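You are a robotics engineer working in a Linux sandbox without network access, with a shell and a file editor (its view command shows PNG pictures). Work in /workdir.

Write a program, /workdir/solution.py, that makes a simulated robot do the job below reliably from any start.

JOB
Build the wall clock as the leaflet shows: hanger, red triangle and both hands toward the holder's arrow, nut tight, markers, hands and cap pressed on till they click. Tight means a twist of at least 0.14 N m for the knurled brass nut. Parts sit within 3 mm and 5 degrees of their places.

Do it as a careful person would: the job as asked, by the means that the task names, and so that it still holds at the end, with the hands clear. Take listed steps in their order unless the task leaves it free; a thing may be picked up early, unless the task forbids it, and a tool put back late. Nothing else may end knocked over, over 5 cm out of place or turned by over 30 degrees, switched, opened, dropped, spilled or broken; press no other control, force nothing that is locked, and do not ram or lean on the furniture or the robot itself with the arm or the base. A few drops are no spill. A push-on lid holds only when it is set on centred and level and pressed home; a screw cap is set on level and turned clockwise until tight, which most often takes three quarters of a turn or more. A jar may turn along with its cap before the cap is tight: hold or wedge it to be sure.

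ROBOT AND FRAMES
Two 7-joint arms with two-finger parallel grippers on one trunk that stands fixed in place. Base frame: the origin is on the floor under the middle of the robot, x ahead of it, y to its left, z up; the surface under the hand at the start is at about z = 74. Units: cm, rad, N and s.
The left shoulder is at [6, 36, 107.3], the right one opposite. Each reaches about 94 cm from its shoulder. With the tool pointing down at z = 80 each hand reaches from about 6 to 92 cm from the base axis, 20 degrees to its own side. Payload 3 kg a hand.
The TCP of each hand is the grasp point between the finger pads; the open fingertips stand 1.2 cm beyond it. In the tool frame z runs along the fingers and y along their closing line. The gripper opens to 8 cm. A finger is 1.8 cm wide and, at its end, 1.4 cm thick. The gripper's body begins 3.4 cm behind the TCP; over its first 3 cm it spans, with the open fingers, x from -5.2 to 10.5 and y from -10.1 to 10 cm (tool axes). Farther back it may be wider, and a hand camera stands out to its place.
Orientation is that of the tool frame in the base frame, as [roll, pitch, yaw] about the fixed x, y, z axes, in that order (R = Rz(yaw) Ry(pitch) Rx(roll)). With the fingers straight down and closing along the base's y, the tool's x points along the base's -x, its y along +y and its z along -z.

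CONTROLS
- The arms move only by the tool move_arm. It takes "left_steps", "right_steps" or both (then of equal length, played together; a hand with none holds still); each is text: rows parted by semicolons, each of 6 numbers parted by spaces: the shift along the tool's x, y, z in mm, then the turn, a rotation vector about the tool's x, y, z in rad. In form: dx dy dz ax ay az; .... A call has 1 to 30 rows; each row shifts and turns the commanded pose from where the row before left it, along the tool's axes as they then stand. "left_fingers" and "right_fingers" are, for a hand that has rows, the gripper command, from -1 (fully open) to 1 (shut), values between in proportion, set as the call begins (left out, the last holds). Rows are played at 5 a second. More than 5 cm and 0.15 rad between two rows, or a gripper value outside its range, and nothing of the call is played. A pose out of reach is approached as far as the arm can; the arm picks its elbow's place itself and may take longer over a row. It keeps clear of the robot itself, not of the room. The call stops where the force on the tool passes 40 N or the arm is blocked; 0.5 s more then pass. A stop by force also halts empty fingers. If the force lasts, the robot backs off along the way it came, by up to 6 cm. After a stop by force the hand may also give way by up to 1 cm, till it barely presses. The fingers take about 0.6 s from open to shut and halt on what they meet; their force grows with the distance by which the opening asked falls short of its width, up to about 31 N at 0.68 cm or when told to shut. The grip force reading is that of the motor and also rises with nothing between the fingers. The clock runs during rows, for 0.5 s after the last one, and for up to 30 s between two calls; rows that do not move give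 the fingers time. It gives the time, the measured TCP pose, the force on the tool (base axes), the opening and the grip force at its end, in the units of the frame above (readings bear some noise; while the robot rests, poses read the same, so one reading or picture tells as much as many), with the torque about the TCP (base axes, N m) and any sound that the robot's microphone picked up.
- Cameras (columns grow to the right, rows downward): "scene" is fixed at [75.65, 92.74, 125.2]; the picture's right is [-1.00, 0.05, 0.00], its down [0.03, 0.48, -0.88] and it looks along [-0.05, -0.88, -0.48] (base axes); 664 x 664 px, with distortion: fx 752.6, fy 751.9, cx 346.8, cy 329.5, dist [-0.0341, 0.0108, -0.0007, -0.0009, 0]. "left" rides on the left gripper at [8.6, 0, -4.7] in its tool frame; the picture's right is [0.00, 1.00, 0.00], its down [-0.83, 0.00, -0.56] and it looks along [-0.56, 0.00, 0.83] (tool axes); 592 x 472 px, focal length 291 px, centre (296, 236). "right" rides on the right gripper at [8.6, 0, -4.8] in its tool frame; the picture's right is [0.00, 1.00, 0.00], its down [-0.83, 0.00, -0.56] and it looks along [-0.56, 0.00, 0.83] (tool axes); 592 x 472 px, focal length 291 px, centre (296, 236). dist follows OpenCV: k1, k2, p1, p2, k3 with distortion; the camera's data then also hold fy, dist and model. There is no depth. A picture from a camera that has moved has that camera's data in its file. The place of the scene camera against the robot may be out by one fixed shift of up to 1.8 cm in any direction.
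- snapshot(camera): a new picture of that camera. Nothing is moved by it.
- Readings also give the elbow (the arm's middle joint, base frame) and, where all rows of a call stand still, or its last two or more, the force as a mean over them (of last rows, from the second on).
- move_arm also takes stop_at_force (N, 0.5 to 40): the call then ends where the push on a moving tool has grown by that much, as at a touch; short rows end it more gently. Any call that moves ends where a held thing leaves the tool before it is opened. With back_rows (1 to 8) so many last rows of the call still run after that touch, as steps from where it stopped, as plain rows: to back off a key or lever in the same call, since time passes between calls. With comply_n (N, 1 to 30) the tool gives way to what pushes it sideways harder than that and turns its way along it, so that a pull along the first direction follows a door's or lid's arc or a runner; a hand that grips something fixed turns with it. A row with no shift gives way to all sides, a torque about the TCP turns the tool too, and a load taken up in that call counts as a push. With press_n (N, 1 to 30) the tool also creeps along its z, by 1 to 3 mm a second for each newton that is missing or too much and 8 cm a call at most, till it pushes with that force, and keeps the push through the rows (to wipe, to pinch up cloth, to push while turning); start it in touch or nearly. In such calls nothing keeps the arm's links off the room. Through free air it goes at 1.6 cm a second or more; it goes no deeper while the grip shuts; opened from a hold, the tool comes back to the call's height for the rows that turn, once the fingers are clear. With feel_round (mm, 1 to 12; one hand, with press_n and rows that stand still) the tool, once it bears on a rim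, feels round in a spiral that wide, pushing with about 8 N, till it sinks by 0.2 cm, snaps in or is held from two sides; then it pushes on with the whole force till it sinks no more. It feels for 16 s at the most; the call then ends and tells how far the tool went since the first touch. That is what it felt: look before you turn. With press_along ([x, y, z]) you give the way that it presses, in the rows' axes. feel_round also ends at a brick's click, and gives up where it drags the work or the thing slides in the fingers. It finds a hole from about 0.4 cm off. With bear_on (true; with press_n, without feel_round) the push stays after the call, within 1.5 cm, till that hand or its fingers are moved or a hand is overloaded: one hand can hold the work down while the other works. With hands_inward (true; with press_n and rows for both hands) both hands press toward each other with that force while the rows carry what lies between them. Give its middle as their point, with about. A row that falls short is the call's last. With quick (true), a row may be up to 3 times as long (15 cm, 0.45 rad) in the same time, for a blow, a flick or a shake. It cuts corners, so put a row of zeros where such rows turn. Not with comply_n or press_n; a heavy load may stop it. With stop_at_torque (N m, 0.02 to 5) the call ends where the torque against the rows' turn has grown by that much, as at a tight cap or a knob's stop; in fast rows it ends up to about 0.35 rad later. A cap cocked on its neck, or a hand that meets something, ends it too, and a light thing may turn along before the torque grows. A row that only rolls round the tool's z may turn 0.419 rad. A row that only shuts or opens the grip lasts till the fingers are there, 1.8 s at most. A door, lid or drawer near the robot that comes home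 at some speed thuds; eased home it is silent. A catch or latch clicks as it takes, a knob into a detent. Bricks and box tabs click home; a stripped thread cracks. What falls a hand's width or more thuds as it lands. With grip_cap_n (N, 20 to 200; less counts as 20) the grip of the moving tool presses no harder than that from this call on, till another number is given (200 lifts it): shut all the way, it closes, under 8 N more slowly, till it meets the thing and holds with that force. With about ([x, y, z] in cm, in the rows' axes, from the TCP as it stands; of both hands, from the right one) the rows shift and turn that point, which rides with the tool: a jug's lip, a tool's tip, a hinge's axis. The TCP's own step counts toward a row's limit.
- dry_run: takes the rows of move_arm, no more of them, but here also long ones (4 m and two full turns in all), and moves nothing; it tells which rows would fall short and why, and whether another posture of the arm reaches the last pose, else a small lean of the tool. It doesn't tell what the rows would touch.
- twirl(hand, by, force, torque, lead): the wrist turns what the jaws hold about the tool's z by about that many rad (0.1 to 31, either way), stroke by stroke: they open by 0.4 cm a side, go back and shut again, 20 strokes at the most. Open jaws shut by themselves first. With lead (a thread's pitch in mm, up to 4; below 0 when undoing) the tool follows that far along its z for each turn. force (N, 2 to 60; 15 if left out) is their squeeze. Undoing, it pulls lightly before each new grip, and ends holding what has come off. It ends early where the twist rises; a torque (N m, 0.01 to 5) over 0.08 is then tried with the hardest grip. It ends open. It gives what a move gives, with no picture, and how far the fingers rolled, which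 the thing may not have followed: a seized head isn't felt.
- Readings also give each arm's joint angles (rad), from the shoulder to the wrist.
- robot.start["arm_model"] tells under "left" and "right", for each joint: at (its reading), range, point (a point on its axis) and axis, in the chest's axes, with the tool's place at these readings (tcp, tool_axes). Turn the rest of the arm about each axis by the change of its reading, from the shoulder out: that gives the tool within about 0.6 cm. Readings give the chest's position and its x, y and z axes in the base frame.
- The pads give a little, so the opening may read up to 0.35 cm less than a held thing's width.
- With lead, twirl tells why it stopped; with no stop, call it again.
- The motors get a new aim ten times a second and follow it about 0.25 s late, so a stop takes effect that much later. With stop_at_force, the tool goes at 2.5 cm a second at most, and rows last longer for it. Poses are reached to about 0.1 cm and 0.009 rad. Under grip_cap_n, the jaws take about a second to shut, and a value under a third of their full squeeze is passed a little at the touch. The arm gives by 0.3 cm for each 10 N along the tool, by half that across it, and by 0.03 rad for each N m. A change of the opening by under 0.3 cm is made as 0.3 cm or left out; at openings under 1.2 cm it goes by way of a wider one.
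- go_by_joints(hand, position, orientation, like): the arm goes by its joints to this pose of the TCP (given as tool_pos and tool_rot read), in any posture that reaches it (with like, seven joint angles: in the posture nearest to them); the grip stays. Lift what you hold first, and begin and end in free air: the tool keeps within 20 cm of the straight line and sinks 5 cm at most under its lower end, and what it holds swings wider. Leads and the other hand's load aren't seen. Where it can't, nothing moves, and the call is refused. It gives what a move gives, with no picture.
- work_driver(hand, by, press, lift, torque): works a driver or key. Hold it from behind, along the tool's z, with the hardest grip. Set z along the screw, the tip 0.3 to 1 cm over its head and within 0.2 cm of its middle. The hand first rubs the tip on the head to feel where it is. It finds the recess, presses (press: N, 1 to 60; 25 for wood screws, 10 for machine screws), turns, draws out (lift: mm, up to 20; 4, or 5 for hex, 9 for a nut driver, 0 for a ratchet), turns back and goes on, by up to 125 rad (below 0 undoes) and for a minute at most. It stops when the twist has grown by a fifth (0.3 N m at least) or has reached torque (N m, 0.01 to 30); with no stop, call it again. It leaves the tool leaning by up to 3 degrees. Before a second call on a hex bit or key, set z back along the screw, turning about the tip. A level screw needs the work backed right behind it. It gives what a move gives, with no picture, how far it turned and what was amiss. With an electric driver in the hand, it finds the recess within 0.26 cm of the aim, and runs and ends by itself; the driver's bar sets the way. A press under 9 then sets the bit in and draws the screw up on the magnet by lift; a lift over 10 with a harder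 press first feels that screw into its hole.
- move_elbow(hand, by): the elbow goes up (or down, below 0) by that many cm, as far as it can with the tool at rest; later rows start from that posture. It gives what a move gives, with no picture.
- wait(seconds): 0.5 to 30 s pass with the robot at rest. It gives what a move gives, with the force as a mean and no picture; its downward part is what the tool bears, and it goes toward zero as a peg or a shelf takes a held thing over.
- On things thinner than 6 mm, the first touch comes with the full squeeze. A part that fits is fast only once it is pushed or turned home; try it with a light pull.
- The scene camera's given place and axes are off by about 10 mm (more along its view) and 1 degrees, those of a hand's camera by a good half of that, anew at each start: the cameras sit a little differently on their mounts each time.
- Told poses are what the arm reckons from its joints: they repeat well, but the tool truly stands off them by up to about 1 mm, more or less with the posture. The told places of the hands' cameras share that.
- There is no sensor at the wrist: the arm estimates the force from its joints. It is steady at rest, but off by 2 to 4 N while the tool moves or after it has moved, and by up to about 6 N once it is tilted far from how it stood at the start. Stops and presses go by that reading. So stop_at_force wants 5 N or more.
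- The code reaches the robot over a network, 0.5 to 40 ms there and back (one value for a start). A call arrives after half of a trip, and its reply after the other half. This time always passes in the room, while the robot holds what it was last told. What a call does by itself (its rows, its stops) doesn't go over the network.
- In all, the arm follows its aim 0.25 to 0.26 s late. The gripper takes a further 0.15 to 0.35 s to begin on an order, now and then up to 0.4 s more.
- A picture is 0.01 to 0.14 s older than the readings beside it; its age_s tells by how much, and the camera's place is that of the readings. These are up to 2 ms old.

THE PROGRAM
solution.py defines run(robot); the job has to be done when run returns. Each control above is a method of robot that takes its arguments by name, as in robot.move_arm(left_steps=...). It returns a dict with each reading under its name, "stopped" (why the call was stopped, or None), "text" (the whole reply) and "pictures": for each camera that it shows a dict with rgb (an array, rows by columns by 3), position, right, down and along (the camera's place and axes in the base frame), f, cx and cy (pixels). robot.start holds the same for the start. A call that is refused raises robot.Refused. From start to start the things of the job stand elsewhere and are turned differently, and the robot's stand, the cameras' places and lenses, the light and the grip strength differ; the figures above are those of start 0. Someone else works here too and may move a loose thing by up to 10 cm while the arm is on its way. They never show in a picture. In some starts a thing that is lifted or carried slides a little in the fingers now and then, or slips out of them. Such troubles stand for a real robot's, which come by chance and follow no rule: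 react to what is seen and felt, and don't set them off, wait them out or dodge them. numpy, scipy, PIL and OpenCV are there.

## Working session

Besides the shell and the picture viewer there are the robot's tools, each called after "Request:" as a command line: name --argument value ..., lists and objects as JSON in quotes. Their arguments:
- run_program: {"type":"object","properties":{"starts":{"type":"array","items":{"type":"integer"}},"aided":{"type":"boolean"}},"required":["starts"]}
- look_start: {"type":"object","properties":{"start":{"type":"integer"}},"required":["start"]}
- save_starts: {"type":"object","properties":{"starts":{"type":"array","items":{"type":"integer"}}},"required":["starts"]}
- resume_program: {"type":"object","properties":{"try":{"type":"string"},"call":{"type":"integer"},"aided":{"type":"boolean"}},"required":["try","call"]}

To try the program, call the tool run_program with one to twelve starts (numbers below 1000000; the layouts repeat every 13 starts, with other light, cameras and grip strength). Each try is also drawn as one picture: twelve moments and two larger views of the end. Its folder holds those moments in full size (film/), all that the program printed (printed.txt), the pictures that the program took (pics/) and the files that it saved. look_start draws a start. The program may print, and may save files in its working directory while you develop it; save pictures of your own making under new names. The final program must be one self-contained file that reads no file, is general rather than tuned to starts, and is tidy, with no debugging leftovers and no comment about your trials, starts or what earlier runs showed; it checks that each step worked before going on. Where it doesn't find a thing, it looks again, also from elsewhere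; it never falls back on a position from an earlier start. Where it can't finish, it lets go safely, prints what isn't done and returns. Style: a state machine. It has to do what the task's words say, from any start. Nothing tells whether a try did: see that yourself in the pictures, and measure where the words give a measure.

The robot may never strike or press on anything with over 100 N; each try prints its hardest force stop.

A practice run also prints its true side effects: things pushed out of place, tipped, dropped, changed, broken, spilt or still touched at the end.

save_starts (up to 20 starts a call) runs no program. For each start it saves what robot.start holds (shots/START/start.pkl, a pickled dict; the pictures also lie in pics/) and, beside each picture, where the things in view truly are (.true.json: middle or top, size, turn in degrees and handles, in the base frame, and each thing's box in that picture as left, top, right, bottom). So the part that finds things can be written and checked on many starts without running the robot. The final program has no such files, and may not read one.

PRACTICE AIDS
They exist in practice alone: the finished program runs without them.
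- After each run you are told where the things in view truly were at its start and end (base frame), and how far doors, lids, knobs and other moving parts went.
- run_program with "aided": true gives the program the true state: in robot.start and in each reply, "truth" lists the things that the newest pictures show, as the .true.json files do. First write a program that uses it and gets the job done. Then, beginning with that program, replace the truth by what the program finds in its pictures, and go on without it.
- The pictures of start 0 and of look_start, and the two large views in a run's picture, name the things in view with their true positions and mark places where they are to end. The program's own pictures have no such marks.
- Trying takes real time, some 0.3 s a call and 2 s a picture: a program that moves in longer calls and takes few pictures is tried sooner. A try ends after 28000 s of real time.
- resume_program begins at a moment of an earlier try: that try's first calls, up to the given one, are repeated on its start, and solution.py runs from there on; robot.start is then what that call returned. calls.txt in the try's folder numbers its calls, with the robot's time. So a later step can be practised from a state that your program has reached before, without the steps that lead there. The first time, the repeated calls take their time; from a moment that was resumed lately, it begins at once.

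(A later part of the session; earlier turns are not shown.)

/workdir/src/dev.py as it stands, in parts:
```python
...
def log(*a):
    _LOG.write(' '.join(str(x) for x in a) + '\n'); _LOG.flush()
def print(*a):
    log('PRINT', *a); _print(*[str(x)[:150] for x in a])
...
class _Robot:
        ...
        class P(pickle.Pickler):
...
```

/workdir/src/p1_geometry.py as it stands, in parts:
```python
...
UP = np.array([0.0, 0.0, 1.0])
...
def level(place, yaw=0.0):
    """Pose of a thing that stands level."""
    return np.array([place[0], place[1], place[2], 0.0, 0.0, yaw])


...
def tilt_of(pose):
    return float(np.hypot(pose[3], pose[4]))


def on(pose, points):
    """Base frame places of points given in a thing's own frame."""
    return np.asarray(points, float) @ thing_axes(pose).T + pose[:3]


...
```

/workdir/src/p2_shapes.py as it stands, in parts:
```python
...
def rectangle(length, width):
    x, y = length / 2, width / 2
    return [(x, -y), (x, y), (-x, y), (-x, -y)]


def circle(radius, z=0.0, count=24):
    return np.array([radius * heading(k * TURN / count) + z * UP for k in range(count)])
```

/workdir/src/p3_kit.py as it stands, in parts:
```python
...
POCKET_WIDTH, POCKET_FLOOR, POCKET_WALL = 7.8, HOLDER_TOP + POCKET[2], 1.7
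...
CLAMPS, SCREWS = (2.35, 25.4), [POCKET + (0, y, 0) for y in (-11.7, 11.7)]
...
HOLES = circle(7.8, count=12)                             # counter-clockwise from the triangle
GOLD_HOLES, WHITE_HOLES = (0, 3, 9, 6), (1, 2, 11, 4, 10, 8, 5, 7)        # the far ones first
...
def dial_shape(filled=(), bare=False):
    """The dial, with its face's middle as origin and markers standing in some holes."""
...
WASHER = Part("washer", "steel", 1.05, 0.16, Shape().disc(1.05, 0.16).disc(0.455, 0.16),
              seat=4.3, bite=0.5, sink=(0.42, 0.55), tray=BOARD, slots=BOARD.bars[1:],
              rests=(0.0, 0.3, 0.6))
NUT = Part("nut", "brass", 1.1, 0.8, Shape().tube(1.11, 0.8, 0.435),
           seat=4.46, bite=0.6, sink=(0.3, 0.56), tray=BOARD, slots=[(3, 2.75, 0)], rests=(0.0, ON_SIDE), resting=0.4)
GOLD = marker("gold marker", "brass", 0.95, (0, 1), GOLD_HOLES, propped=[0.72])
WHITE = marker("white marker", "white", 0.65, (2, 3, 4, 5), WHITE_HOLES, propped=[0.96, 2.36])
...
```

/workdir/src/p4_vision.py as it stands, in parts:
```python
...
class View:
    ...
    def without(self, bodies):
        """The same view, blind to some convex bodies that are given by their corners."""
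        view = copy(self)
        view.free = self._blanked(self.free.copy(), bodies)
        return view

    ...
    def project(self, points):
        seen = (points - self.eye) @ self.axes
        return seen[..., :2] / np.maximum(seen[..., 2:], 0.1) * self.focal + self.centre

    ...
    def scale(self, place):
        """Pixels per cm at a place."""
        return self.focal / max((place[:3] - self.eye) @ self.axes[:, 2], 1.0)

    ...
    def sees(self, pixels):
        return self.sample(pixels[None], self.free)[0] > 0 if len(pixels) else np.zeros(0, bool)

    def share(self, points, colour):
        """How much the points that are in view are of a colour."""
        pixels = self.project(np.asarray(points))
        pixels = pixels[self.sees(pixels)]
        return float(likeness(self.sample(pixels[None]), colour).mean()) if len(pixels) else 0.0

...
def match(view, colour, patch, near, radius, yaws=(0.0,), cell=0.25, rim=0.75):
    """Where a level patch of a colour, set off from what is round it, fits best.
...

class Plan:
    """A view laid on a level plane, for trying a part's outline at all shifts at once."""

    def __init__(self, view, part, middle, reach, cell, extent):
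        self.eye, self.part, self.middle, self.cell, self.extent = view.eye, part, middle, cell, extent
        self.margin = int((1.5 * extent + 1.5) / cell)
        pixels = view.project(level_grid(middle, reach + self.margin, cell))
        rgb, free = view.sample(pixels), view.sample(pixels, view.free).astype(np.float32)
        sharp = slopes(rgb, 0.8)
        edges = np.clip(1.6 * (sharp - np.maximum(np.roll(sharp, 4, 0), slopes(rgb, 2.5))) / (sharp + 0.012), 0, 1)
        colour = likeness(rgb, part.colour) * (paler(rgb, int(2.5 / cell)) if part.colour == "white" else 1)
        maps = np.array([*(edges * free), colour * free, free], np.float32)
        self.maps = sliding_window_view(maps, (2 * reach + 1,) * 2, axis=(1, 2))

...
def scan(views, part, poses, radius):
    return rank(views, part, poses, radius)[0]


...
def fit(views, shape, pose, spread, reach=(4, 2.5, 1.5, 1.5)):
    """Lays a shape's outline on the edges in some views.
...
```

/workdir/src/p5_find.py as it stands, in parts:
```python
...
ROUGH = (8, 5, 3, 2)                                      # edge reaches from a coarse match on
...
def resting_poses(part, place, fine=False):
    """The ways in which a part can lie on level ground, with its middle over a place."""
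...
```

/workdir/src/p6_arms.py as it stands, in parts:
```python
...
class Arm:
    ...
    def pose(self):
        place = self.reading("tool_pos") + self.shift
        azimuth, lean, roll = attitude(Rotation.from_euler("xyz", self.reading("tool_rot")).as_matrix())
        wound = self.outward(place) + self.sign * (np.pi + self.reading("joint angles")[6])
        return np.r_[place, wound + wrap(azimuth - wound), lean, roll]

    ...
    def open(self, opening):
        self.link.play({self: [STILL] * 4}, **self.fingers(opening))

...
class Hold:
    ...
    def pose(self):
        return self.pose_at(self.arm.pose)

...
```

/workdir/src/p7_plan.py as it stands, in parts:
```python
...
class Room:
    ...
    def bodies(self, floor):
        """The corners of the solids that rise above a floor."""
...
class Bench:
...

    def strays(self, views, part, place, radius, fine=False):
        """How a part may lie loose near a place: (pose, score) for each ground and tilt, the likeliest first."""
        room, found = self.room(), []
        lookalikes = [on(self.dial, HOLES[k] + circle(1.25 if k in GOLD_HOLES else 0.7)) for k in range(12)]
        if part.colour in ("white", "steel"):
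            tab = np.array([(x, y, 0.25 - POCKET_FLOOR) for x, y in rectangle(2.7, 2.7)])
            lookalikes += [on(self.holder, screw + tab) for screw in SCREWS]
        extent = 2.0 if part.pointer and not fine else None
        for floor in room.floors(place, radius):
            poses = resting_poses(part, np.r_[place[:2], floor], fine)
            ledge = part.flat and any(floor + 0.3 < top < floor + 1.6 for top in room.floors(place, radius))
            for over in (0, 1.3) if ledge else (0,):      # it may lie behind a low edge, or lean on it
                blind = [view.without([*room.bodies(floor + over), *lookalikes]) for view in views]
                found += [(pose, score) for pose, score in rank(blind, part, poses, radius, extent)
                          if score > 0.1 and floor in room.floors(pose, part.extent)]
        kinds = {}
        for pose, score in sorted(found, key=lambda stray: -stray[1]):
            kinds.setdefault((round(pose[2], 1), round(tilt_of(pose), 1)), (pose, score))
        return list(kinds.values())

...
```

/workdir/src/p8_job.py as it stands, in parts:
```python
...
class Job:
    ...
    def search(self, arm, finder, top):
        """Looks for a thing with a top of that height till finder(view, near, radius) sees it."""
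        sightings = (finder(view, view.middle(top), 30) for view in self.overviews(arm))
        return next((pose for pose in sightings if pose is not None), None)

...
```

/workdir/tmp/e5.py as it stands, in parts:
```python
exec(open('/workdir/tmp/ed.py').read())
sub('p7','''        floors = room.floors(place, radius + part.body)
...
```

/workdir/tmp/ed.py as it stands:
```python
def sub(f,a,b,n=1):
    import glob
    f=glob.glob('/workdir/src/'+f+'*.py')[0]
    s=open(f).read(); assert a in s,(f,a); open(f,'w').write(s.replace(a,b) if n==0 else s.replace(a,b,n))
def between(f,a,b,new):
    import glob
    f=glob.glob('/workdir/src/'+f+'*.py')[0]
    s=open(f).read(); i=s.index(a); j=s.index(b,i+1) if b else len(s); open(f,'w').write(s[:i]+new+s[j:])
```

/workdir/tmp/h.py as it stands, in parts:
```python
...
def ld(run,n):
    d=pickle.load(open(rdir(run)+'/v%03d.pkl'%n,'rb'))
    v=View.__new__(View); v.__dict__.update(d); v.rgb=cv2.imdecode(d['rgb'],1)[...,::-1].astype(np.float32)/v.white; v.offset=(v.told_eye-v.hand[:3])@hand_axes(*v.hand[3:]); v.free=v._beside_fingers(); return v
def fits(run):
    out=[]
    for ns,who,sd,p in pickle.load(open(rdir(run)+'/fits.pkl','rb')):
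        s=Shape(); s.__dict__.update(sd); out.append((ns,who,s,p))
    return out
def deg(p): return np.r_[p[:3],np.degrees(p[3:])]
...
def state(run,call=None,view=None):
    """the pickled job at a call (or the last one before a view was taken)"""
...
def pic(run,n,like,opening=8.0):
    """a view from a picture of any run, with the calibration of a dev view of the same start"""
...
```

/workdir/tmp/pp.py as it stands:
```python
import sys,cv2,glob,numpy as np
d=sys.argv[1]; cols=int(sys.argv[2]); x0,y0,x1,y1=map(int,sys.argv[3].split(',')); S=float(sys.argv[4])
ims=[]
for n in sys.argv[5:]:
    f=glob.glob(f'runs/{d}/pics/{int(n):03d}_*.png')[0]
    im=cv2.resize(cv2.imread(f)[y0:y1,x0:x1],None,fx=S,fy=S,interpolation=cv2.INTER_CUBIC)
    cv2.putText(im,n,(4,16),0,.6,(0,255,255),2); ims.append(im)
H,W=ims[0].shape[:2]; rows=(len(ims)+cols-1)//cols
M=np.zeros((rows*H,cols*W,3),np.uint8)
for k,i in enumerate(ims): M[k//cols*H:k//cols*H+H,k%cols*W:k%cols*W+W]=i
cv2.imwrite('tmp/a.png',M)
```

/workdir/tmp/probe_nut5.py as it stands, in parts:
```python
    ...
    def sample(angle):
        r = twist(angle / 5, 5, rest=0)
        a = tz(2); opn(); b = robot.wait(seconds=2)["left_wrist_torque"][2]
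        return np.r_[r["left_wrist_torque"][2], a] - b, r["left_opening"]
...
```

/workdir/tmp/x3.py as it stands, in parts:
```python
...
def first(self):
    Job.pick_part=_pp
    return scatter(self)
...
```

```bash
cd /workdir && nproc && cat > tmp/top2.py <<'E'
import sys,re
exec(open('tmp/h.py').read())
from multiprocessing import Pool
def lying(views,part,pose,floor):
    L=[p for p in resting_poses(part,np.r_[pose[:2],floor]) if tilt_of(p)>.2]
    o,s=scan(views,part,L,0.8)
    u,su=scan(views,part,[pose],0.1)
    fo,so=fit(views,part.shape,o,(0.2,0.2,0.1,0.1,0.1,0))
    fu,sup=fit(views,part.shape,pose,(0.2,0.2,0.03,0,0,0))
    return su,sup,s,so,tilt_of(o)
def one(d):
    run=re.search(r'(\d+)_start(\d+)',d); run='%d.%s'%(int(run[1]),run[2]); out=[]
    st=None
    for l in open(d+'/log.txt'):
        if l.startswith('STATE'): st=l
        m=re.match(r'\s+FIT (pick_part|find_on_seat) \[([\d, ]+)\] \[([^\]]+)\] d \[[^\]]+\] ([\d.]+)(.*)',l)
        if m and 'marker' in st and 'inspect' not in st:
            part=GOLD if 'gold' in st else WHITE
            ns=[int(x) for x in m[2].split(',')]; p=np.array(m[3].split(),float); p[3:]=np.radians(p[3:])
            if tilt_of(p)>.2: continue
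            vs=[ld(run,n) for n in ns]
            out.append((run,m[1],part.name,ns,float(m[4]),*lying(vs,part,p,p[2] if m[1]=='pick_part' else 4.3),m[5]))
    return out
if __name__=='__main__':
    ds=[d for r in ('067','070','077') for d in sorted(glob.glob('runs/%s_*'%r))]
    with Pool(4) as P: R=sum(P.map(one,ds),[])
    pickle.dump(R,open('tmp/top2.pkl','wb'))
    for who in ('pick_part','find_on_seat'):
      for name in ('gold marker','white marker'):
       for k in (1,2):
        S=[r for r in R if r[1]==who and r[2]==name and len(r[3])==k]
        if not S: continue
        A=np.array([r[5:9] for r in S])
        print(who,name,k,len(S)); 
        for j,nm in enumerate(('up score','up sup','ly score','ly sup')): print('   ',nm,np.percentile(A[:,j],(0,1,5,50,95,99,100)))
        print('    dscore',np.percentile(A[:,2]-A[:,0],(50,95,99,100)),'dsup',np.percentile(A[:,3]-A[:,1],(50,95,99,100)))
        for r in sorted(S,key=lambda r:r[5]+r[6]-r[7]-r[8])[:4]: print('      ',r[0],r[3],np.array(r[4:10]),r[10])
E
time OMP_NUM_THREADS=1 python tmp/top2.py
```

```text
2
pick_part gold marker 1 117
    up score [0.512 0.559 0.578 0.667 0.728 0.755 0.793]
    up sup [0.719 0.732 0.786 0.831 0.875 0.886 0.888]
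    ly score [0.42  0.434 0.481 0.556 0.628 0.672 0.694]
    ly sup [0.672 0.673 0.719 0.828 0.862 0.877 0.891]
    dscore [-0.098 -0.022  0.008  0.016] dsup [-0.008  0.057  0.063  0.078]
       77.74 [150] [0.79  0.559 0.787 0.559 0.846 3.141]  T marker [62.2, -8.0, 75.6] -89.0 0
       67.56 [84] [0.81  0.598 0.807 0.614 0.831 3.141]  T marker [63.8, -5.3, 75.6] -86.0 0
       70.61 [96] [0.86  0.595 0.864 0.585 0.891 3.141]  T marker [62.2, -8.0, 75.6] -89.0 0
       67.45 [80] [0.84  0.685 0.841 0.694 0.846 3.141]  T marker [59.7, -4.2, 75.6] -83.0 0
pick_part gold marker 2 117
    up score [0.543 0.582 0.619 0.684 0.733 0.76  0.788]
    up sup [0.758 0.785 0.815 0.859 0.888 0.913 0.92 ]
    ly score [0.442 0.446 0.475 0.543 0.612 0.633 0.68 ]
    ly sup [0.641 0.708 0.765 0.815 0.853 0.864 0.87 ]
    dscore [-0.138 -0.08  -0.054 -0.046] dsup [-0.038  0.013  0.03   0.04 ]
       77.74 [150, 151] [0.83  0.58  0.831 0.529 0.87  3.141]  T marker [62.2, -8.0, 75.6] -89.0 0
       67.51 [95, 96] [0.81  0.612 0.815 0.524 0.845 3.141]  T marker [64.9, -9.6, 75.6] -97.0 0
       77.73 [149, 150] [0.81  0.66  0.818 0.587 0.831 3.141]  T marker [60.7, -9.1, 75.6] -74.0 0
       67.51 [101, 102] [0.83  0.626 0.831 0.532 0.853 3.141]  T marker [69.3, -10.1, 75.6] -97.0 0
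pick_part white marker 1 227
    up score [0.    0.422 0.453 0.542 0.606 0.633 0.643]
    up sup [0.112 0.73  0.753 0.798 0.854 0.872 0.921]
    ly score [0.    0.486 0.527 0.593 0.664 0.692 0.702]
    ly sup [0.202 0.579 0.658 0.815 0.871 0.877 0.892]
    dscore [0.054 0.136 0.181 0.186] dsup [0.011 0.069 0.099 0.116]
       70.65 [154] [0.73  0.482 0.73  0.649 0.846 3.141]  T marker [66.7, -18.0, 75.6] -100.0 0
       70.58 [108] [0.81  0.531 0.809 0.699 0.877 3.141]  T marker [61.2, -16.8, 75.6] -83.0 0
       67.54 [145] [0.83  0.512 0.831 0.693 0.862 3.141]  
       67.55 [149] [0.73  0.456 0.73  0.559 0.831 3.141]  
pick_part white marker 2 226
    up score [0.372 0.412 0.482 0.557 0.617 0.645 0.671]
    up sup [0.691 0.737 0.765 0.815 0.865 0.899 0.93 ]
    ly score [0.329 0.419 0.449 0.529 0.621 0.658 0.68 ]
    ly sup [0.488 0.523 0.575 0.817 0.87  0.886 0.975]
    dscore [-0.028  0.067  0.091  0.221] dsup [0.001 0.064 0.086 0.111]
       77.74 [173, 174] [0.93  0.435 0.93  0.656 0.975 3.141]  T marker [71.9, 4.6, 75.8] -72.0 0
       67.46 [123, 124] [0.8   0.486 0.792 0.629 0.847 3.141]  T marker [70.2, -12.6, 75.6] -93.0 0
       70.65 [154, 155] [0.69  0.482 0.691 0.569 0.802 3.141]  T marker [66.7, -18.0, 75.6] -100.0 0
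       70.58 [108, 109] [0.76  0.543 0.758 0.61  0.863 3.141]  T marker [61.2, -16.8, 75.6] -83.0 0
find_on_seat gold marker 1 112
    up score [0.34  0.388 0.54  0.612 0.7   0.726 0.731]
    up sup [0.67  0.706 0.724 0.775 0.853 0.865 0.876]
    ly score [0.435 0.462 0.526 0.561 0.604 0.619 0.622]
    ly sup [0.359 0.381 0.455 0.583 0.715 0.802 0.815]
    dscore [-0.05   0.012  0.059  0.116] dsup [-0.209 -0.062 -0.017  0.048]
       77.69 [125] [0.75  0.373 0.746 0.435 0.795 3.141]  T marker [65.1, 15.3, 78.6] 34.0 0
       77.70 [130] [0.73  0.34  0.734 0.456 0.719 3.141]  T marker [65.2, 15.3, 78.6] -94.0 0
       77.73 [137] [0.7   0.547 0.705 0.582 0.634 0.72 ]  T marker [65.2, 15.3, 78.6] -57.0 0
       70.66 [92] [0.72  0.581 0.716 0.59  0.63  0.72 ]  T marker [73.0, 7.2, 78.6] -72.0 0
find_on_seat white marker 1 216
    up score [0.393 0.426 0.472 0.57  0.63  0.669 0.692]
    up sup [0.742 0.743 0.761 0.82  0.87  0.938 0.984]
    ly score [0.404 0.446 0.49  0.608 0.702 0.771 0.877]
    ly sup [0.578 0.615 0.669 0.846 0.894 0.993 1.   ]
    dscore [0.035 0.132 0.345 0.389] dsup [0.013 0.078 0.109 0.149]
       77.70 [158] [0.94  0.467 0.957 0.85  1.    3.141]  T marker [68.9, 8.3, 78.6] 52.0 0
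       70.65 [142] [0.98  0.488 0.984 0.877 1.    3.141]  T marker [68.7, 8.4, 78.6] 100.0 0
       70.63 [155] [0.95  0.427 0.945 0.776 1.    3.141]  T marker [66.1, 11.2, 78.6] -77.0 0
       77.73 [211] [0.86  0.419 0.868 0.74  0.929 3.141]  T marker [66.3, 18.9, 78.6] 55.0 0
real	0m54.014s
user	1m41.513s
sys	0m1.243s
```

```bash
cd /workdir && sed -i 's/if tilt_of(p)>.2\]/if .2<tilt_of(p)<2.6]/' tmp/top2.py && time OMP_NUM_THREADS=1 python tmp/top2.py
```

```text
pick_part gold marker 1 117
    up score [0.512 0.559 0.578 0.667 0.728 0.755 0.793]
    up sup [0.719 0.732 0.786 0.831 0.875 0.886 0.888]
    ly score [0.401 0.401 0.409 0.438 0.472 0.49  0.588]
    ly sup [0.391 0.396 0.441 0.569 0.663 0.701 0.74 ]
    dscore [-0.228 -0.154 -0.101 -0.091] dsup [-0.265 -0.15  -0.092 -0.079]
       77.74 [150] [0.79  0.559 0.787 0.458 0.694 0.72 ]  T marker [62.2, -8.0, 75.6] -89.0 0
       77.71 [202] [0.72  0.636 0.719 0.479 0.64  0.72 ]  T marker [79.7, 13.4, 79.2] -63.0 0
       70.66 [78] [0.8   0.615 0.798 0.454 0.658 0.72 ]  T marker [64.7, -8.1, 75.6] -85.0 0
       70.63 [102] [0.83  0.659 0.831 0.475 0.685 0.72 ]  T marker [61.8, -6.1, 75.6] -100.0 0
pick_part gold marker 2 117
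    up score [0.543 0.582 0.619 0.684 0.733 0.76  0.788]
    up sup [0.758 0.785 0.815 0.859 0.888 0.913 0.92 ]
    ly score [0.34  0.355 0.373 0.403 0.443 0.457 0.477]
    ly sup [0.32  0.339 0.371 0.465 0.554 0.56  0.571]
    dscore [-0.274 -0.23  -0.187 -0.154] dsup [-0.379 -0.3   -0.282 -0.273]
       77.73 [144, 145] [0.76  0.543 0.758 0.388 0.395 0.72 ]  T marker [72.8, 6.1, 79.2] -67.0 0
       77.73 [138, 139] [0.84  0.596 0.843 0.373 0.544 0.72 ]  T marker [63.8, -3.9, 75.6] -74.0 0
       70.66 [88, 89] [0.81  0.678 0.808 0.451 0.509 0.72 ]  T marker [65.0, -12.3, 75.6] -85.0 0
       70.57 [88, 89] [0.82  0.668 0.824 0.42  0.544 0.72 ]  T marker [59.1, -1.3, 75.6] -87.0 0
pick_part white marker 1 227
    up score [0.    0.422 0.453 0.542 0.606 0.633 0.643]
    up sup [0.112 0.73  0.753 0.798 0.854 0.872 0.921]
    ly score [0.    0.457 0.492 0.551 0.609 0.634 0.642]
    ly sup [0.202 0.472 0.566 0.677 0.75  0.793 0.831]
    dscore [0.016 0.097 0.144 0.151] dsup [-0.122 -0.046  0.012  0.09 ]
       77.73 [191] [0.15  0.    0.112 0.    0.202 0.96 ]  
       70.57 [140] [0.74  0.541 0.742 0.635 0.738 2.36 ]  T marker [60.2, -22.3, 75.6] -87.0 0
       67.49 [146] [0.76  0.544 0.764 0.642 0.738 2.36 ]  T marker [58.2, -23.8, 75.6] -89.0 0
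       70.65 [178] [0.8   0.464 0.795 0.612 0.703 2.36 ]  T marker [60.9, -25.5, 75.6] -100.0 0
pick_part white marker 2 226
    up score [0.372 0.412 0.482 0.557 0.617 0.645 0.671]
    up sup [0.691 0.737 0.765 0.815 0.865 0.899 0.93 ]
    ly score [0.325 0.389 0.424 0.489 0.55  0.574 0.613]
    ly sup [0.427 0.462 0.516 0.683 0.809 0.843 0.859]
    dscore [-0.064  0.018  0.047  0.073] dsup [-0.136  0.005  0.035  0.072]
       70.65 [154, 155] [0.69  0.482 0.691 0.541 0.763 2.36 ]  T marker [66.7, -18.0, 75.6] -100.0 0
       70.65 [143, 144] [0.79  0.483 0.775 0.531 0.763 2.36 ]  T marker [67.5, -13.9, 75.6] -100.0 0
       77.74 [162, 163] [0.79  0.46  0.787 0.454 0.808 2.36 ]  T marker [75.8, 13.1, 79.2] -64.0 0
       70.61 [107, 108] [0.79  0.558 0.792 0.539 0.81  2.36 ]  T marker [62.3, -12.2, 75.6] -89.0 0
find_on_seat gold marker 1 112
    up score [0.34  0.388 0.54  0.612 0.7   0.726 0.731]
    up sup [0.67  0.706 0.724 0.775 0.853 0.865 0.876]
    ly score [0.397 0.436 0.526 0.559 0.605 0.623 0.625]
    ly sup [0.472 0.484 0.5   0.582 0.646 0.662 0.667]
    dscore [-0.051  0.021  0.041  0.088] dsup [-0.215 -0.103 -0.072 -0.032]
       77.73 [137] [0.7   0.547 0.705 0.577 0.634 0.72 ]  T marker [65.2, 15.3, 78.6] -57.0 0
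       70.63 [113] [0.78  0.544 0.753 0.585 0.662 0.72 ]  T marker [65.1, 15.4, 78.6] -76.0 0
       77.70 [130] [0.73  0.34  0.734 0.428 0.596 0.72 ]  T marker [65.2, 15.3, 78.6] -94.0 0
       77.73 [148] [0.74  0.578 0.739 0.619 0.625 0.72 ]  T marker [72.6, 7.1, 78.6] -64.0 0
find_on_seat white marker 1 216
    up score [0.393 0.426 0.472 0.57  0.63  0.669 0.692]
    up sup [0.742 0.743 0.761 0.82  0.87  0.938 0.984]
    ly score [0.376 0.393 0.412 0.523 0.638 0.666 0.707]
    ly sup [0.467 0.486 0.537 0.689 0.776 0.813 0.93 ]
    dscore [-0.03   0.058  0.1    0.12 ] dsup [-0.138 -0.032  0.014  0.132]
       77.70 [238] [0.78  0.587 0.775 0.707 0.785 2.36 ]  
       77.71 [242] [0.8   0.493 0.798 0.44  0.93  2.36 ]  T marker [79.9, 18.7, 78.6] -56.0 0
       70.67 [144] [0.82  0.557 0.82  0.677 0.723 2.36 ]  
       77.74 [213] [0.8   0.552 0.787 0.62  0.738 2.36 ]  
real	0m57.798s
user	1m46.975s
sys	0m1.307s
```

```bash
cd /workdir && cat > tmp/top3.py <<'E'
import sys,re
exec(open('tmp/h.py').read())
# supports of markers in two-view checks
R={}
for d in [d for r in ('062','067','070','077') for d in sorted(glob.glob('runs/%s_*'%r))]:
    st=None
    for l in open(d+'/log.txt'):
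        if l.startswith('STATE'): st=l
        m=re.match(r'\s+FIT (find_on_seat|pick_part) \[([\d, ]+)\] \[([^\]]+)\] d \[[^\]]+\] ([\d.]+)(.*)',l)
        if m:
            p=np.array(m[3].split(),float)
            name=' '.join(st.split(' call')[0].split()[1:])
            if 'inspect' in st: name+=' cap' if p[2]>6 else ' marker'
            R.setdefault((name,len(m[2].split(',')),tilt_of(np.r_[p[:3],np.radians(p[3:])])>.2),[]).append((float(m[4]),d[5:],m[2]))
for k in sorted(R):
    A=np.array([r[0] for r in R[k]]); print(k,len(A),np.percentile(A,(0,1,5,50)),sorted(R[k])[:3])
like=ld('92.4006',22)
v=pic('91.4006',752,like,2.2)
d=level((73.02,14.98,4.3),0.0); d,s=fit([v],dial_shape(range(12)),d,(0.3,0.3,0.1,0.003,0.003,0.05),ROUGH); print(deg(d),s)
seat=level(on(d,HOLES[7])+0.06*UP)
def fos(views):
    pose,score=scan(views,WHITE,[seat+[0,0,h,0,0,0] for h in (0,.15,.3)],0.1)
    pose,support=fit(views,WHITE.shape,pose,(0.05,0.05,0.15,0.05,0.05,0)); return deg(pose),score,support
print(fos([v]))
E
python tmp/top3.py; ls runs/091_start4006/pics/*.png | tail -3
```

```text
('check_part cap', 1, False) 34 [0.81  0.81  0.823 0.93 ] [(0.81, '067_start56', '166'), (0.81, '070_start68', '175'), (0.83, '067_start54', '179')]
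('check_part gold marker', 1, False) 144 [0.66 0.7  0.73 0.78] [(0.66, '077_start74', '154'), (0.7, '062_start40', '77'), (0.7, '077_start73', '137')]
('check_part hour hand', 1, False) 35 [0.78  0.794 0.827 0.91 ] [(0.78, '077_start74', '230'), (0.82, '070_start68', '160'), (0.83, '062_start41', '168')]
('check_part minute hand', 1, False) 34 [0.77  0.79  0.843 0.9  ] [(0.77, '077_start70', '285'), (0.83, '067_start56', '161'), (0.85, '067_start55', '172')]
('check_part nut', 1, False) 36 [0.61  0.624 0.673 0.74 ] [(0.61, '067_start51', '83'), (0.65, '077_start69', '92'), (0.68, '067_start52', '131')]
('check_part red spacer', 1, False) 38 [0.64 0.67 0.72 0.76] [(0.64, '077_start70', '49'), (0.72, '062_start39', '39'), (0.72, '070_start57', '38')]
('check_part washer', 1, False) 37 [0.67  0.677 0.69  0.83 ] [(0.67, '070_start58', '63'), (0.69, '067_start50', '65'), (0.69, '067_start55', '76')]
('check_part white marker', 1, False) 280 [0.72  0.738 0.75  0.82 ] [(0.72, '067_start54', '110'), (0.73, '067_start55', '133'), (0.73, '070_start61', '131')]
('inspect last inspection cap', 2, False) 34 [0.89 0.9  0.92 0.97] [(0.89, '070_start65', '216, 217'), (0.92, '062_start40', '168, 169'), (0.92, '070_start66', '165, 166')]
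('inspect last inspection marker', 2, False) 408 [0.54 0.63 0.68 0.78] [(0.54, '067_start55', '178, 179'), (0.6, '070_start66', '165, 166'), (0.61, '070_start66', '165, 166')]
('pick_part cap', 1, False) 39 [0.    0.372 0.98  1.   ] [(0.0, '062_start40', '158'), (0.98, '077_start71', '320'), (0.98, '077_start73', '284')]
('pick_part cap', 1, True) 2 [0.9   0.901 0.905 0.95 ] [(0.9, '077_start71', '309'), (1.0, '077_start71', '314')]
('pick_part cap', 2, False) 38 [0.92  0.924 0.947 1.   ] [(0.92, '070_start62', '191, 192'), (0.93, '077_start71', '303, 304'), (0.95, '077_start73', '284, 285')]
('pick_part cap', 2, True) 2 [0.89  0.891 0.895 0.945] [(0.89, '077_start71', '309, 310'), (1.0, '077_start71', '314, 315')]
('pick_part gold marker', 1, False) 149 [0.72  0.735 0.79  0.83 ] [(0.72, '077_start71', '202'), (0.73, '077_start73', '144'), (0.74, '067_start45', '90')]
('pick_part gold marker', 1, True) 9 [0.77  0.773 0.786 0.83 ] [(0.77, '077_start74', '124'), (0.81, '077_start70', '126'), (0.81, '077_start73', '132')]
('pick_part gold marker', 2, False) 149 [0.76  0.785 0.81  0.86 ] [(0.76, '077_start73', '144, 145'), (0.78, '077_start70', '110, 111'), (0.79, '062_start44', '82, 83')]
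('pick_part gold marker', 2, True) 9 [0.77  0.772 0.778 0.86 ] [(0.77, '077_start74', '124, 125'), (0.79, '077_start73', '132, 133'), (0.81, '077_start74', '135, 136')]
('pick_part hour hand', 1, False) 42 [0.    0.357 0.89  0.93 ] [(0.0, '067_start48', '139'), (0.87, '070_start63', '183'), (0.89, '062_start44', '144')]
('pick_part hour hand', 1, True) 1 [0.55 0.55 0.55 0.55] [(0.55, '077_start70', '246')]
('pick_part hour hand', 2, False) 41 [0.87  0.874 0.89  0.92 ] [(0.87, '070_start63', '183, 184'), (0.88, '070_start67', '146, 147'), (0.89, '062_start44', '144, 145')]
('pick_part hour hand', 2, True) 1 [0.56 0.56 0.56 0.56] [(0.56, '077_start70', '246, 247')]
('pick_part minute hand', 1, False) 39 [0.07  0.393 0.92  0.95 ] [(0.07, '062_start44', '154'), (0.92, '062_start41', '169'), (0.92, '070_start64', '167')]
('pick_part minute hand', 2, False) 38 [0.85  0.865 0.916 0.95 ] [(0.85, '070_start68', '161, 162'), (0.89, '067_start54', '165, 166'), (0.92, '077_start70', '276, 277')]
('pick_part movement', 1, False) 49 [0.16  0.179 0.738 0.91 ] [(0.16, '070_start66', '27'), (0.2, '067_start52', '27'), (0.69, '070_start66', '32')]
('pick_part movement', 1, True) 1 [0.79 0.79 0.79 0.79] [(0.79, '067_start55', '33')]
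('pick_part movement', 2, False) 47 [0.63  0.713 0.823 0.88 ] [(0.63, '070_start66', '32, 33'), (0.81, '067_start53', '27, 28'), (0.82, '077_start70', '27, 28')]
('pick_part movement', 2, True) 1 [0.79 0.79 0.79 0.79] [(0.79, '067_start55', '33, 34')]
('pick_part nut', 1, False) 45 [0.    0.048 0.788 0.88 ] [(0.0, '067_start56', '64'), (0.11, '062_start39', '75'), (0.78, '077_start74', '102')]
('pick_part nut', 2, False) 43 [0.78  0.78  0.782 0.85 ] [(0.78, '062_start37', '110, 111'), (0.78, '070_start63', '77, 78'), (0.78, '077_start74', '102, 103')]
('pick_part red spacer', 1, False) 55 [0.87  0.881 0.89  0.94 ] [(0.87, '062_start37', '54'), (0.89, '062_start37', '39'), (0.89, '062_start42', '33')]
('pick_part red spacer', 1, True) 2 [0.78  0.781 0.785 0.835] [(0.78, '077_start70', '45'), (0.89, '077_start71', '45')]
('pick_part red spacer', 2, False) 55 [0.88 0.88 0.89 0.94] [(0.88, '062_start37', '39, 40'), (0.88, '077_start71', '51, 52'), (0.89, '062_start37', '48, 49')]
('pick_part red spacer', 2, True) 2 [0.81  0.811 0.816 0.87 ] [(0.81, '077_start70', '45, 46'), (0.93, '077_start71', '45, 46')]
('pick_part washer', 1, False) 51 [0.56  0.585 0.61  0.72 ] [(0.56, '077_start70', '71'), (0.61, '062_start39', '70'), (0.61, '067_start46', '74')]
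('pick_part washer', 2, False) 51 [0.62 0.62 0.65 0.77] [(0.62, '067_start50', '61, 62'), (0.62, '070_start63', '66, 67'), (0.65, '077_start69', '71, 72')]
('pick_part white marker', 1, False) 291 [0.15 0.73 0.75 0.81] [(0.15, '077_start73', '191'), (0.72, '077_start71', '244'), (0.73, '062_start40', '99')]
('pick_part white marker', 1, True) 15 [0.4   0.413 0.463 0.83 ] [(0.4, '077_start70', '165'), (0.49, '077_start70', '170'), (0.61, '070_start63', '135')]
('pick_part white marker', 2, False) 290 [0.69  0.729 0.76  0.81 ] [(0.69, '070_start65', '154, 155'), (0.72, '062_start40', '99, 100'), (0.72, '077_start71', '244, 245')]
('pick_part white marker', 2, True) 13 [0.48  0.5   0.582 0.87 ] [(0.48, '077_start73', '196, 197'), (0.65, '070_start63', '135, 136'), (0.69, '077_start70', '149, 150')]
[72.978 15.018  4.39  -0.037  0.126  0.16 ] 0.6936170212765957
(array([66.346, 11.079,  4.439,  1.092, -3.318,  0.   ]), 0.36081939935684204, np.float64(0.6179775280898876))
runs/091_start4006/pics/941_right.png
runs/091_start4006/pics/944_left.png
runs/091_start4006/pics/946_left.png
```

```bash
cd /workdir && ls runs/091_start4004/pics/*.png | sed 's/.*\///' | awk -F_ '$1>235 && $1<330' | tr '\n' ' '; python tmp/pp.py 091_start4004 3 150,100,450,400 1.5 250 252 254 256 258 260
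```

```text
236_right.png 238_right.png 246_right.png 250_right.png 252_right.png 254_right.png 256_right.png 258_right.png 260_right.png 263_right.png 265_right.png 267_right.png 269_right.png 271_right.png 273_right.png 275_right.png 278_right.png 280_right.png 282_right.png 286_left.png 289_left.png 292_right.png 294_right.png 296_right.png 298_right.png 302_left.png 304_left.png 307_right.png 310_right.png 314_left.png 316_left.png 319_right.png 322_right.png 324_right.png 326_right.png 328_right.png 
```

View /workdir/tmp/a.png

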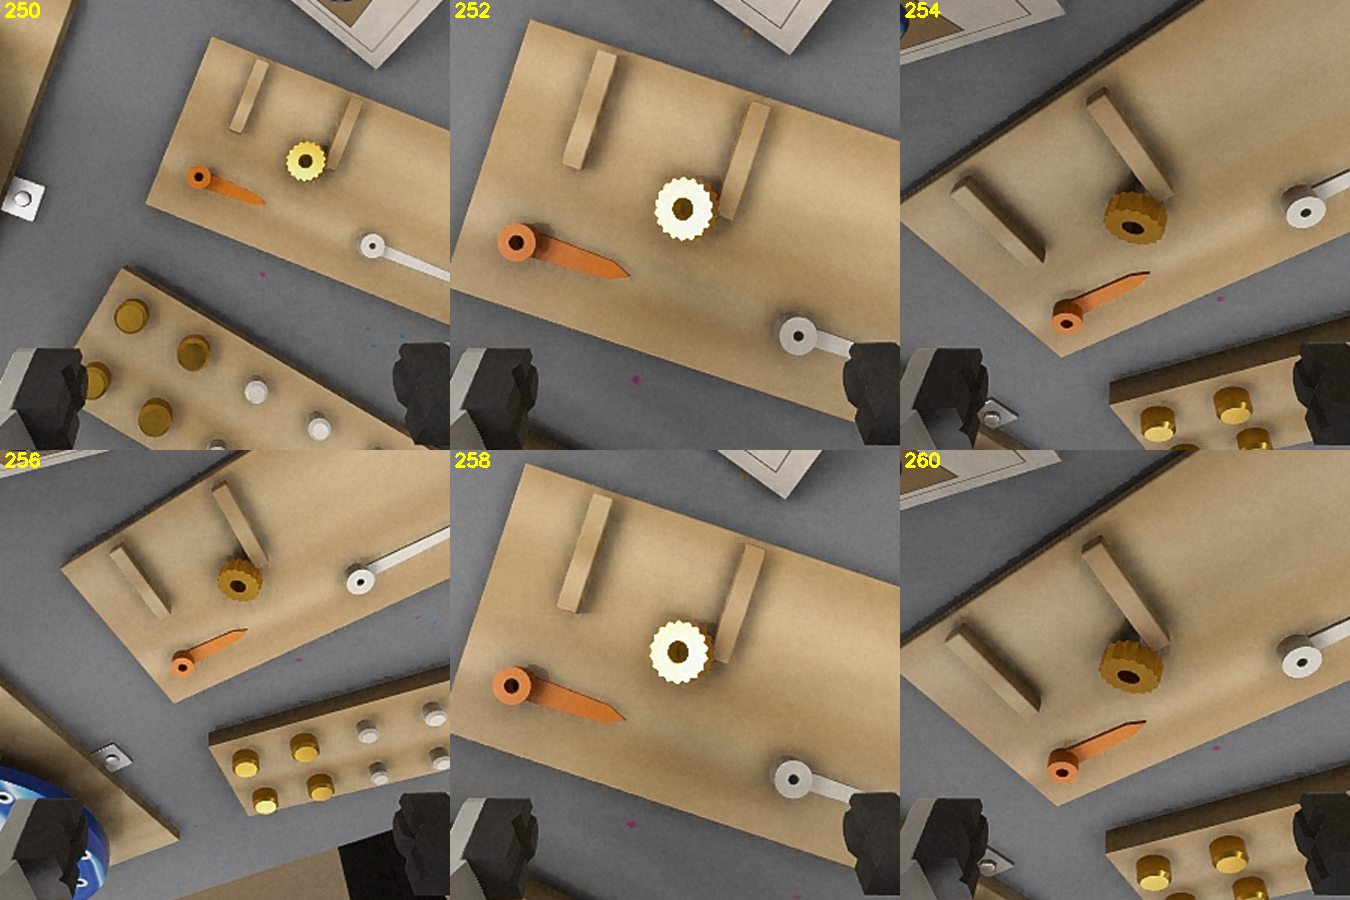

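```bash
cd /workdir && grep -n "white\b" src/p6* | head; grep -n "likeness\|\.colour" src/p*.py; cat > tmp/gl.py <<'E'
exec(open('tmp/h.py').read())
import re
W=[]
for d in [d for r in ('062','067','070','077','092') for d in sorted(glob.glob('runs/%s_*'%r))]:
    run=re.search(r'(\d+)_start(\d+)',d); run='%d.%s'%(int(run[1]),run[2])
    v=ld(run,22); val=v.rgb.max(2); u=ld(run,1)
    print(run,u.white.round(),v.white.round(),'sat at %.2f'%(246/v.white.max()),'pct',np.percentile(val[:300],(90,99,99.9)).round(2))
E
python tmp/gl.py
```

```text
88:        self.white, self.mount = None, np.zeros(6)
290:        if self.white is None:
291:            self.white = table_colour(picture["rgb"])
292:        return View(picture, self.shift, self.pose, self.opening, self.white, self.mount)
src/p4_vision.py:24:def likeness(rgb, colour):
src/p4_vision.py:114:        return float(likeness(self.sample(pixels[None]), colour).mean()) if len(pixels) else 0.0
src/p4_vision.py:161:    plan = likeness(view.sample(pixels), colour) * view.sample(pixels, view.free)
src/p4_vision.py:199:        colour = likeness(rgb, part.colour) * (paler(rgb, int(2.5 / cell)) if part.colour == "white" else 1)
src/p7_plan.py:159:        if part.colour in ("white", "steel"):
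62.37 [137. 136. 134.] [130. 129. 130.] sat at 1.89 pct [1.68 1.85 1.98]
62.38 [115. 121. 133.] [104. 107. 116.] sat at 2.12 pct [1.54 1.67 1.85]
62.39 [135. 136. 136.] [137. 136. 133.] sat at 1.80 pct [1.59 1.73 1.86]
62.40 [140. 137. 137.] [139. 134. 130.] sat at 1.77 pct [1.58 1.73 1.83]
62.41 [146. 142. 143.] [137. 134. 136.] sat at 1.80 pct [1.5  1.63 1.78]
62.42 [151. 144. 137.] [156. 145. 137.] sat at 1.58 pct [1.58 1.63 1.76]
62.43 [127. 124. 121.] [136. 125. 118.] sat at 1.81 pct [1.67 1.79 1.92]
62.44 [137. 142. 148.] [135. 137. 140.] sat at 1.76 pct [1.59 1.76 1.89]
67.45 [137. 127. 117.] [124. 119. 111.] sat at 1.98 pct [1.6  1.76 1.92]
67.46 [115. 121. 126.] [147. 148. 148.] sat at 1.66 pct [1.46 1.6  1.71]
67.47 [156. 147. 144.] [129. 131. 133.] sat at 1.85 pct [1.66 1.8  1.93]
67.48 [129. 129. 131.] [103. 103. 106.] sat at 2.32 pct [1.52 1.68 1.91]
67.49 [134. 146. 151.] [138. 145. 145.] sat at 1.70 pct [1.5  1.63 1.8 ]
67.50 [127. 134. 136.] [182. 182. 181.] sat at 1.35 pct [1.29 1.4  1.4 ]
67.51 [168. 167. 161.] [127. 126. 121.] sat at 1.94 pct [1.87 2.01 2.01]
67.52 [142. 130. 117.] [146. 138. 127.] sat at 1.68 pct [1.48 1.63 1.75]
67.53 [123. 124. 125.] [124. 122. 123.] sat at 1.98 pct [1.56 1.73 1.93]
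67.54 [116. 115. 113.] [136. 141. 142.] sat at 1.73 pct [1.57 1.75 1.88]
67.55 [155. 154. 145.] [123. 125. 124.] sat at 1.97 pct [1.42 1.63 1.73]
67.56 [149. 145. 138.] [113. 117. 114.] sat at 2.10 pct [1.73 1.84 1.96]
70.57 [116. 126. 132.] [121. 124. 125.] sat at 1.97 pct [1.5  1.67 1.88]
70.58 [138. 134. 126.] [164. 160. 152.] sat at 1.50 pct [1.35 1.49 1.58]
70.59 [112. 114. 109.] [123. 126. 122.] sat at 1.95 pct [1.46 1.61 1.8 ]
70.60 [143. 145. 152.] [131. 134. 139.] sat at 1.77 pct [1.6  1.73 1.91]
70.61 [139. 141. 138.] [132. 141. 139.] sat at 1.74 pct [1.54 1.68 1.81]
70.62 [116. 116. 118.] [131. 132. 132.] sat at 1.86 pct [1.54 1.73 1.95]
70.63 [143. 140. 139.] [142. 140. 140.] sat at 1.73 pct [1.54 1.68 1.75]
70.64 [128. 125. 121.] [132. 126. 124.] sat at 1.86 pct [1.48 1.69 1.75]
70.65 [139. 134. 125.] [147. 147. 141.] sat at 1.67 pct [1.58 1.71 1.76]
70.66 [144. 145. 137.] [122. 123. 120.] sat at 2.00 pct [1.48 1.64 1.8 ]
70.67 [128. 124. 122.] [116. 115. 115.] sat at 2.12 pct [1.64 1.8  2.01]
70.68 [117. 115. 108.] [132. 126. 116.] sat at 1.86 pct [1.39 1.59 1.77]
77.69 [137. 138. 139.] [122. 120. 117.] sat at 2.02 pct [1.79 1.94 2.09]
77.70 [129. 124. 117.] [118. 114. 107.] sat at 2.08 pct [1.6  1.85 1.94]
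77.71 [130. 129. 130.] [137. 133. 130.] sat at 1.80 pct [1.58 1.74 1.89]
77.72 [127. 126. 120.] [149. 145. 136.] sat at 1.65 pct [1.54 1.7  1.76]
77.73 [145. 140. 139.] [133. 133. 135.] sat at 1.82 pct [1.71 1.85 1.92]
77.74 [128. 130. 126.] [132. 132. 126.] sat at 1.86 pct [1.54 1.73 1.88]
92.4004 [159. 154. 152.] [120. 120. 122.] sat at 2.02 pct [1.63 1.8  1.98]
92.4006 [132. 134. 135.] [116. 114. 113.] sat at 2.12 pct [1.55 1.73 1.94]
```

```bash
cd /workdir && cat > tmp/gl2.py <<'E'
exec(open('tmp/h.py').read())
like=ld('92.4004',22)
for n,px in ((250,(150+318/1.5,100+161/1.5)),(252,(150+(704-450)/1.5,100+208/1.5)),(254,(150+(1150-900)/1.5,100+228/1.5))):
    v=pic('91.4004',n,like); c=v.rgb[int(px[1])-1:int(px[1])+2,int(px[0])-1:int(px[0])+2].mean((0,1))
    print(n,c*v.white,c,cv2.cvtColor(c[None,None],cv2.COLOR_RGB2HSV), 'wood', v.rgb[200,420]*v.white)
# how often do the gold markers and the nut lose their colour in overviews?
import re
rows=[]
for d in [d for r in ('062','067','070','077') for d in sorted(glob.glob('runs/%s_*'%r))]:
    run=re.search(r'(\d+)_start(\d+)',d); run='%d.%s'%(int(run[1]),run[2])
    for ns,who,s,p in fits(run):
        if who in('pick_part','find_on_seat') and len(ns)==1 and tilt_of(p)<.1:
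            for part in (NUT,GOLD,WASHER):
                if len(s.points)==len(part.shape.points) and np.allclose(s.points,part.shape.points):
                    v=ld(run,ns[0]); pts=on(p,circle(0.68*part.radius,part.height,8)); c=np.median(v.sample(v.project(pts)[None])[0],0)
                    rows.append((v.share(pts,part.colour),part.name,run,ns,c*v.white,c))
rows.sort(key=lambda r:r[0])
for r in rows[:25]: print('%.2f'%r[0],*r[1:])
print(len(rows))
E
python tmp/gl2.py
```

```text
250 [231.444 212.333 102.444] [1.929 1.769 0.84 ] [[[51.225  0.565  1.929]]] wood [193. 166. 126.]
252 [244.667 245.556 238.222] [2.039 2.046 1.953] [[[64.746  0.046  2.046]]] wood [187. 155. 107.]
254 [137.778  99.889  29.556] [1.148 0.832 0.242] [[[39.087  0.789  1.148]]] wood [162. 133.  94.]
0.00 nut 62.39 [75] [195.609 168.008 120.516] [1.428 1.24  0.906]
0.00 nut 67.56 [64] [161.172 142.651 102.485] [1.426 1.219 0.899]
0.00 washer 77.71 [137] [243.995 242.04  245.953] [1.877 1.876 1.892]
0.55 washer 77.74 [78] [193.675 190.702 181.096] [1.513 1.467 1.437]
0.64 washer 77.74 [95] [179.458 178.438 169.696] [1.402 1.373 1.347]
0.75 washer 77.71 [89] [186.062 181.052 178.4  ] [1.431 1.404 1.372]
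0.79 washer 70.63 [72] [189.938 181.001 177.454] [1.328 1.293 1.277]
0.88 washer 67.50 [65] [82.531 79.107 74.803] [0.453 0.435 0.413]
0.88 washer 77.70 [81] [77.721 73.423 65.491] [0.659 0.644 0.612]
0.88 washer 77.72 [986] [95.903 88.046 79.966] [0.644 0.607 0.588]
0.88 washer 77.73 [91] [82.488 80.018 77.771] [0.62  0.602 0.576]
0.88 nut 77.69 [88] [150.766 111.242  33.031] [1.236 0.927 0.282]
0.89 washer 62.44 [65] [91.875 88.869 86.202] [0.681 0.649 0.616]
0.89 washer 70.57 [71] [70.592 70.277 67.201] [0.583 0.567 0.538]
0.98 nut 67.52 [131] [86.608 58.235 10.096] [0.593 0.422 0.079]
0.99 washer 67.49 [72] [83.463 84.697 81.135] [0.605 0.584 0.56 ]
0.99 nut 70.60 [72] [67.545 49.045 12.238] [0.516 0.366 0.088]
1.00 washer 62.42 [82] [93.181 83.275 73.938] [0.597 0.574 0.54 ]
1.00 washer 62.37 [105] [77.148 73.178 70.146] [0.593 0.567 0.54 ]
1.00 washer 62.37 [109] [79.092 76.261 73.264] [0.608 0.591 0.564]
1.00 nut 62.37 [110] [77.969 56.236 12.182] [0.6   0.436 0.094]
1.00 nut 62.37 [114] [81.218 57.514 14.685] [0.625 0.446 0.113]
1.00 gold marker 62.37 [126] [75.732 53.909 10.744] [0.553 0.396 0.08 ]
1.00 gold marker 62.37 [130] [60.325 41.455  5.909] [0.44  0.305 0.044]
1.00 gold marker 62.37 [131] [70.315 48.86   7.118] [0.513 0.359 0.053]
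462
```

```bash
cd /workdir && cat > tmp/e1.py <<'E'
exec(open('tmp/ed.py').read())
sub('p4','''class Plan:''','''def glinting(rgb, white):
    """How much each pixel is burnt out, as metal is where it mirrors the lamp, from 0 to 1."""
    return np.clip((rgb[..., 1] * white[1] - 205) / 15, 0, 1)


class Plan:''')
sub('p4','''        maps = np.array([*(edges * free)''','''        if part.colour in ("brass", "steel"):
            colour = np.maximum(colour, glinting(rgb, view.white))
        maps = np.array([*(edges * free)''')
# rings
sub('p7','''    def strays(self, views, part, place, radius, fine=False):
        """How a part may lie loose near a place: (pose, score) for each ground and tilt, the likeliest first."""
        room, found = self.room(), []
        lookalikes = [on(self.dial, HOLES[k] + circle(1.25 if k in GOLD_HOLES else 0.7)) for k in range(12)]
        if part.colour in ("white", "steel"):
            tab = np.array([(x, y, 0.25 - POCKET_FLOOR) for x, y in rectangle(2.7, 2.7)])
            lookalikes += [on(self.holder, screw + tab) for screw in SCREWS]
''','''    def lookalikes(self, view, part):
        """What could be taken for a part: the printed rings round holes that it does not cover, and steel tabs."""
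        holes = [k for k in range(12) if view.share(on(self.dial, HOLES[k] + circle(0.1)), part.colour) < 0.7]
        tab = np.array([(x, y, 0.25 - POCKET_FLOOR) for x, y in rectangle(2.7, 2.7)])
        return [*(on(self.dial, HOLES[k] + circle(1.25 if k in GOLD_HOLES else 0.7)) for k in holes),
                *(on(self.holder, screw + tab) for screw in SCREWS if part.colour in ("white", "steel"))]

    def strays(self, views, part, place, radius, fine=False):
        """How a part may lie loose near a place: (pose, score) for each ground and tilt, the likeliest first."""
        room, found = self.room(), []
        views = [view.without(self.lookalikes(view, part)) for view in views]
''')
sub('p7','''view.without([*room.bodies(floor + over), *lookalikes])''','''view.without(room.bodies(floor + over))''')
E
python tmp/e1.py; cat > tmp/ring.py <<'E'
import sys,re,io
exec(open('tmp/h.py').read())
out={}
for d in [d for r in ('070','077') for d in sorted(glob.glob('runs/%s_*'%r))]:
    run=re.search(r'(\d+)_start(\d+)',d); run='%d.%s'%(int(run[1]),run[2]); call=None; job=None
    for l in open(d+'/log.txt'):
        m=re.match(r'STATE (\w+) .* call (\d+)',l)
        if m: call=int(m[2]); st=m[1]; job=None
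        m=re.match(r'\s+LOOK v(\d+)',l)
        if m and st in('find_part',):
            job=job or state(run,call=call); b=job.bench
            if b.dial is None: continue
            v=ld(run,int(m[1]))
            for k in range(12):
                pts=on(b.dial,HOLES[k]+circle(0.1))
                if k in b.filled or not v.sees(v.project(pts)).all() or v.scale(pts[0])<9: continue
                for c in ('white','brass','steel'): out.setdefault((c,k in GOLD_HOLES,b.dial_on),[]).append((v.share(pts,c),run,int(m[1]),k))
for c in sorted(out):
    A=np.array([r[0] for r in out[c]]); print(c,len(A),np.percentile(A,(50,90,99,100)),(A>.7).mean(),[('%.2f'%r[0],*r[1:]) for r in sorted(out[c])[-4:]])
E
python tmp/ring.py
```

```text
('brass', False, False) 22 [0. 0. 0. 0.] 0.0 [('0.00', '77.72', 32, 7), ('0.00', '77.72', 32, 8), ('0.00', '77.72', 32, 10), ('0.00', '77.73', 34, 11)]
('brass', False, True) 2340 [0.    0.    0.112 0.363] 0.0 [('0.23', '77.74', 77, 1), ('0.31', '77.70', 181, 11), ('0.32', '77.69', 263, 10), ('0.36', '77.74', 134, 11)]
('brass', True, False) 9 [0.    0.188 0.362 0.381] 0.0 [('0.00', '77.73', 34, 0), ('0.00', '77.72', 32, 9), ('0.14', '70.66', 31, 9), ('0.38', '77.74', 32, 0)]
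('brass', True, True) 706 [0.005 1.    1.    1.   ] 0.32152974504249293 [('1.00', '77.72', 801, 9), ('1.00', '77.72', 808, 9), ('1.00', '77.72', 907, 9), ('1.00', '77.72', 992, 9)]
('steel', False, False) 22 [0.    0.52  0.637 0.654] 0.0 [('0.41', '70.66', 30, 11), ('0.53', '70.66', 31, 5), ('0.57', '70.66', 31, 8), ('0.65', '70.66', 31, 10)]
('steel', False, True) 2340 [0.    0.611 0.999 1.   ] 0.06837606837606838 [('1.00', '77.72', 805, 8), ('1.00', '77.72', 891, 11), ('1.00', '77.73', 166, 8), ('1.00', '77.74', 132, 8)]
('steel', True, False) 9 [0.    0.093 0.142 0.147] 0.0 [('0.00', '77.73', 34, 0), ('0.00', '77.74', 32, 0), ('0.08', '77.70', 32, 9), ('0.15', '70.66', 31, 9)]
('steel', True, True) 706 [0.    0.046 0.462 0.811] 0.00141643059490085 [('0.61', '77.69', 108, 9), ('0.62', '77.69', 75, 9), ('0.69', '77.71', 81, 9), ('0.81', '77.69', 107, 9)]
('white', False, False) 22 [0.    0.    0.272 0.306] 0.0 [('0.00', '77.72', 32, 10), ('0.00', '77.73', 34, 11), ('0.15', '70.66', 31, 8), ('0.31', '70.66', 31, 5)]
('white', False, True) 2340 [0.    0.999 1.    1.   ] 0.14188034188034188 [('1.00', '77.72', 888, 7), ('1.00', '77.72', 890, 8), ('1.00', '77.72', 891, 1), ('1.00', '77.72', 904, 8)]
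('white', True, False) 9 [0. 0. 0. 0.] 0.0 [('0.00', '77.70', 32, 9), ('0.00', '77.72', 32, 9), ('0.00', '77.73', 34, 0), ('0.00', '77.74', 32, 0)]
('white', True, True) 706 [0.    0.    0.029 0.117] 0.0 [('0.08', '77.71', 189, 9), ('0.10', '77.71', 164, 9), ('0.11', '77.74', 75, 3), ('0.12', '77.74', 81, 3)]
```

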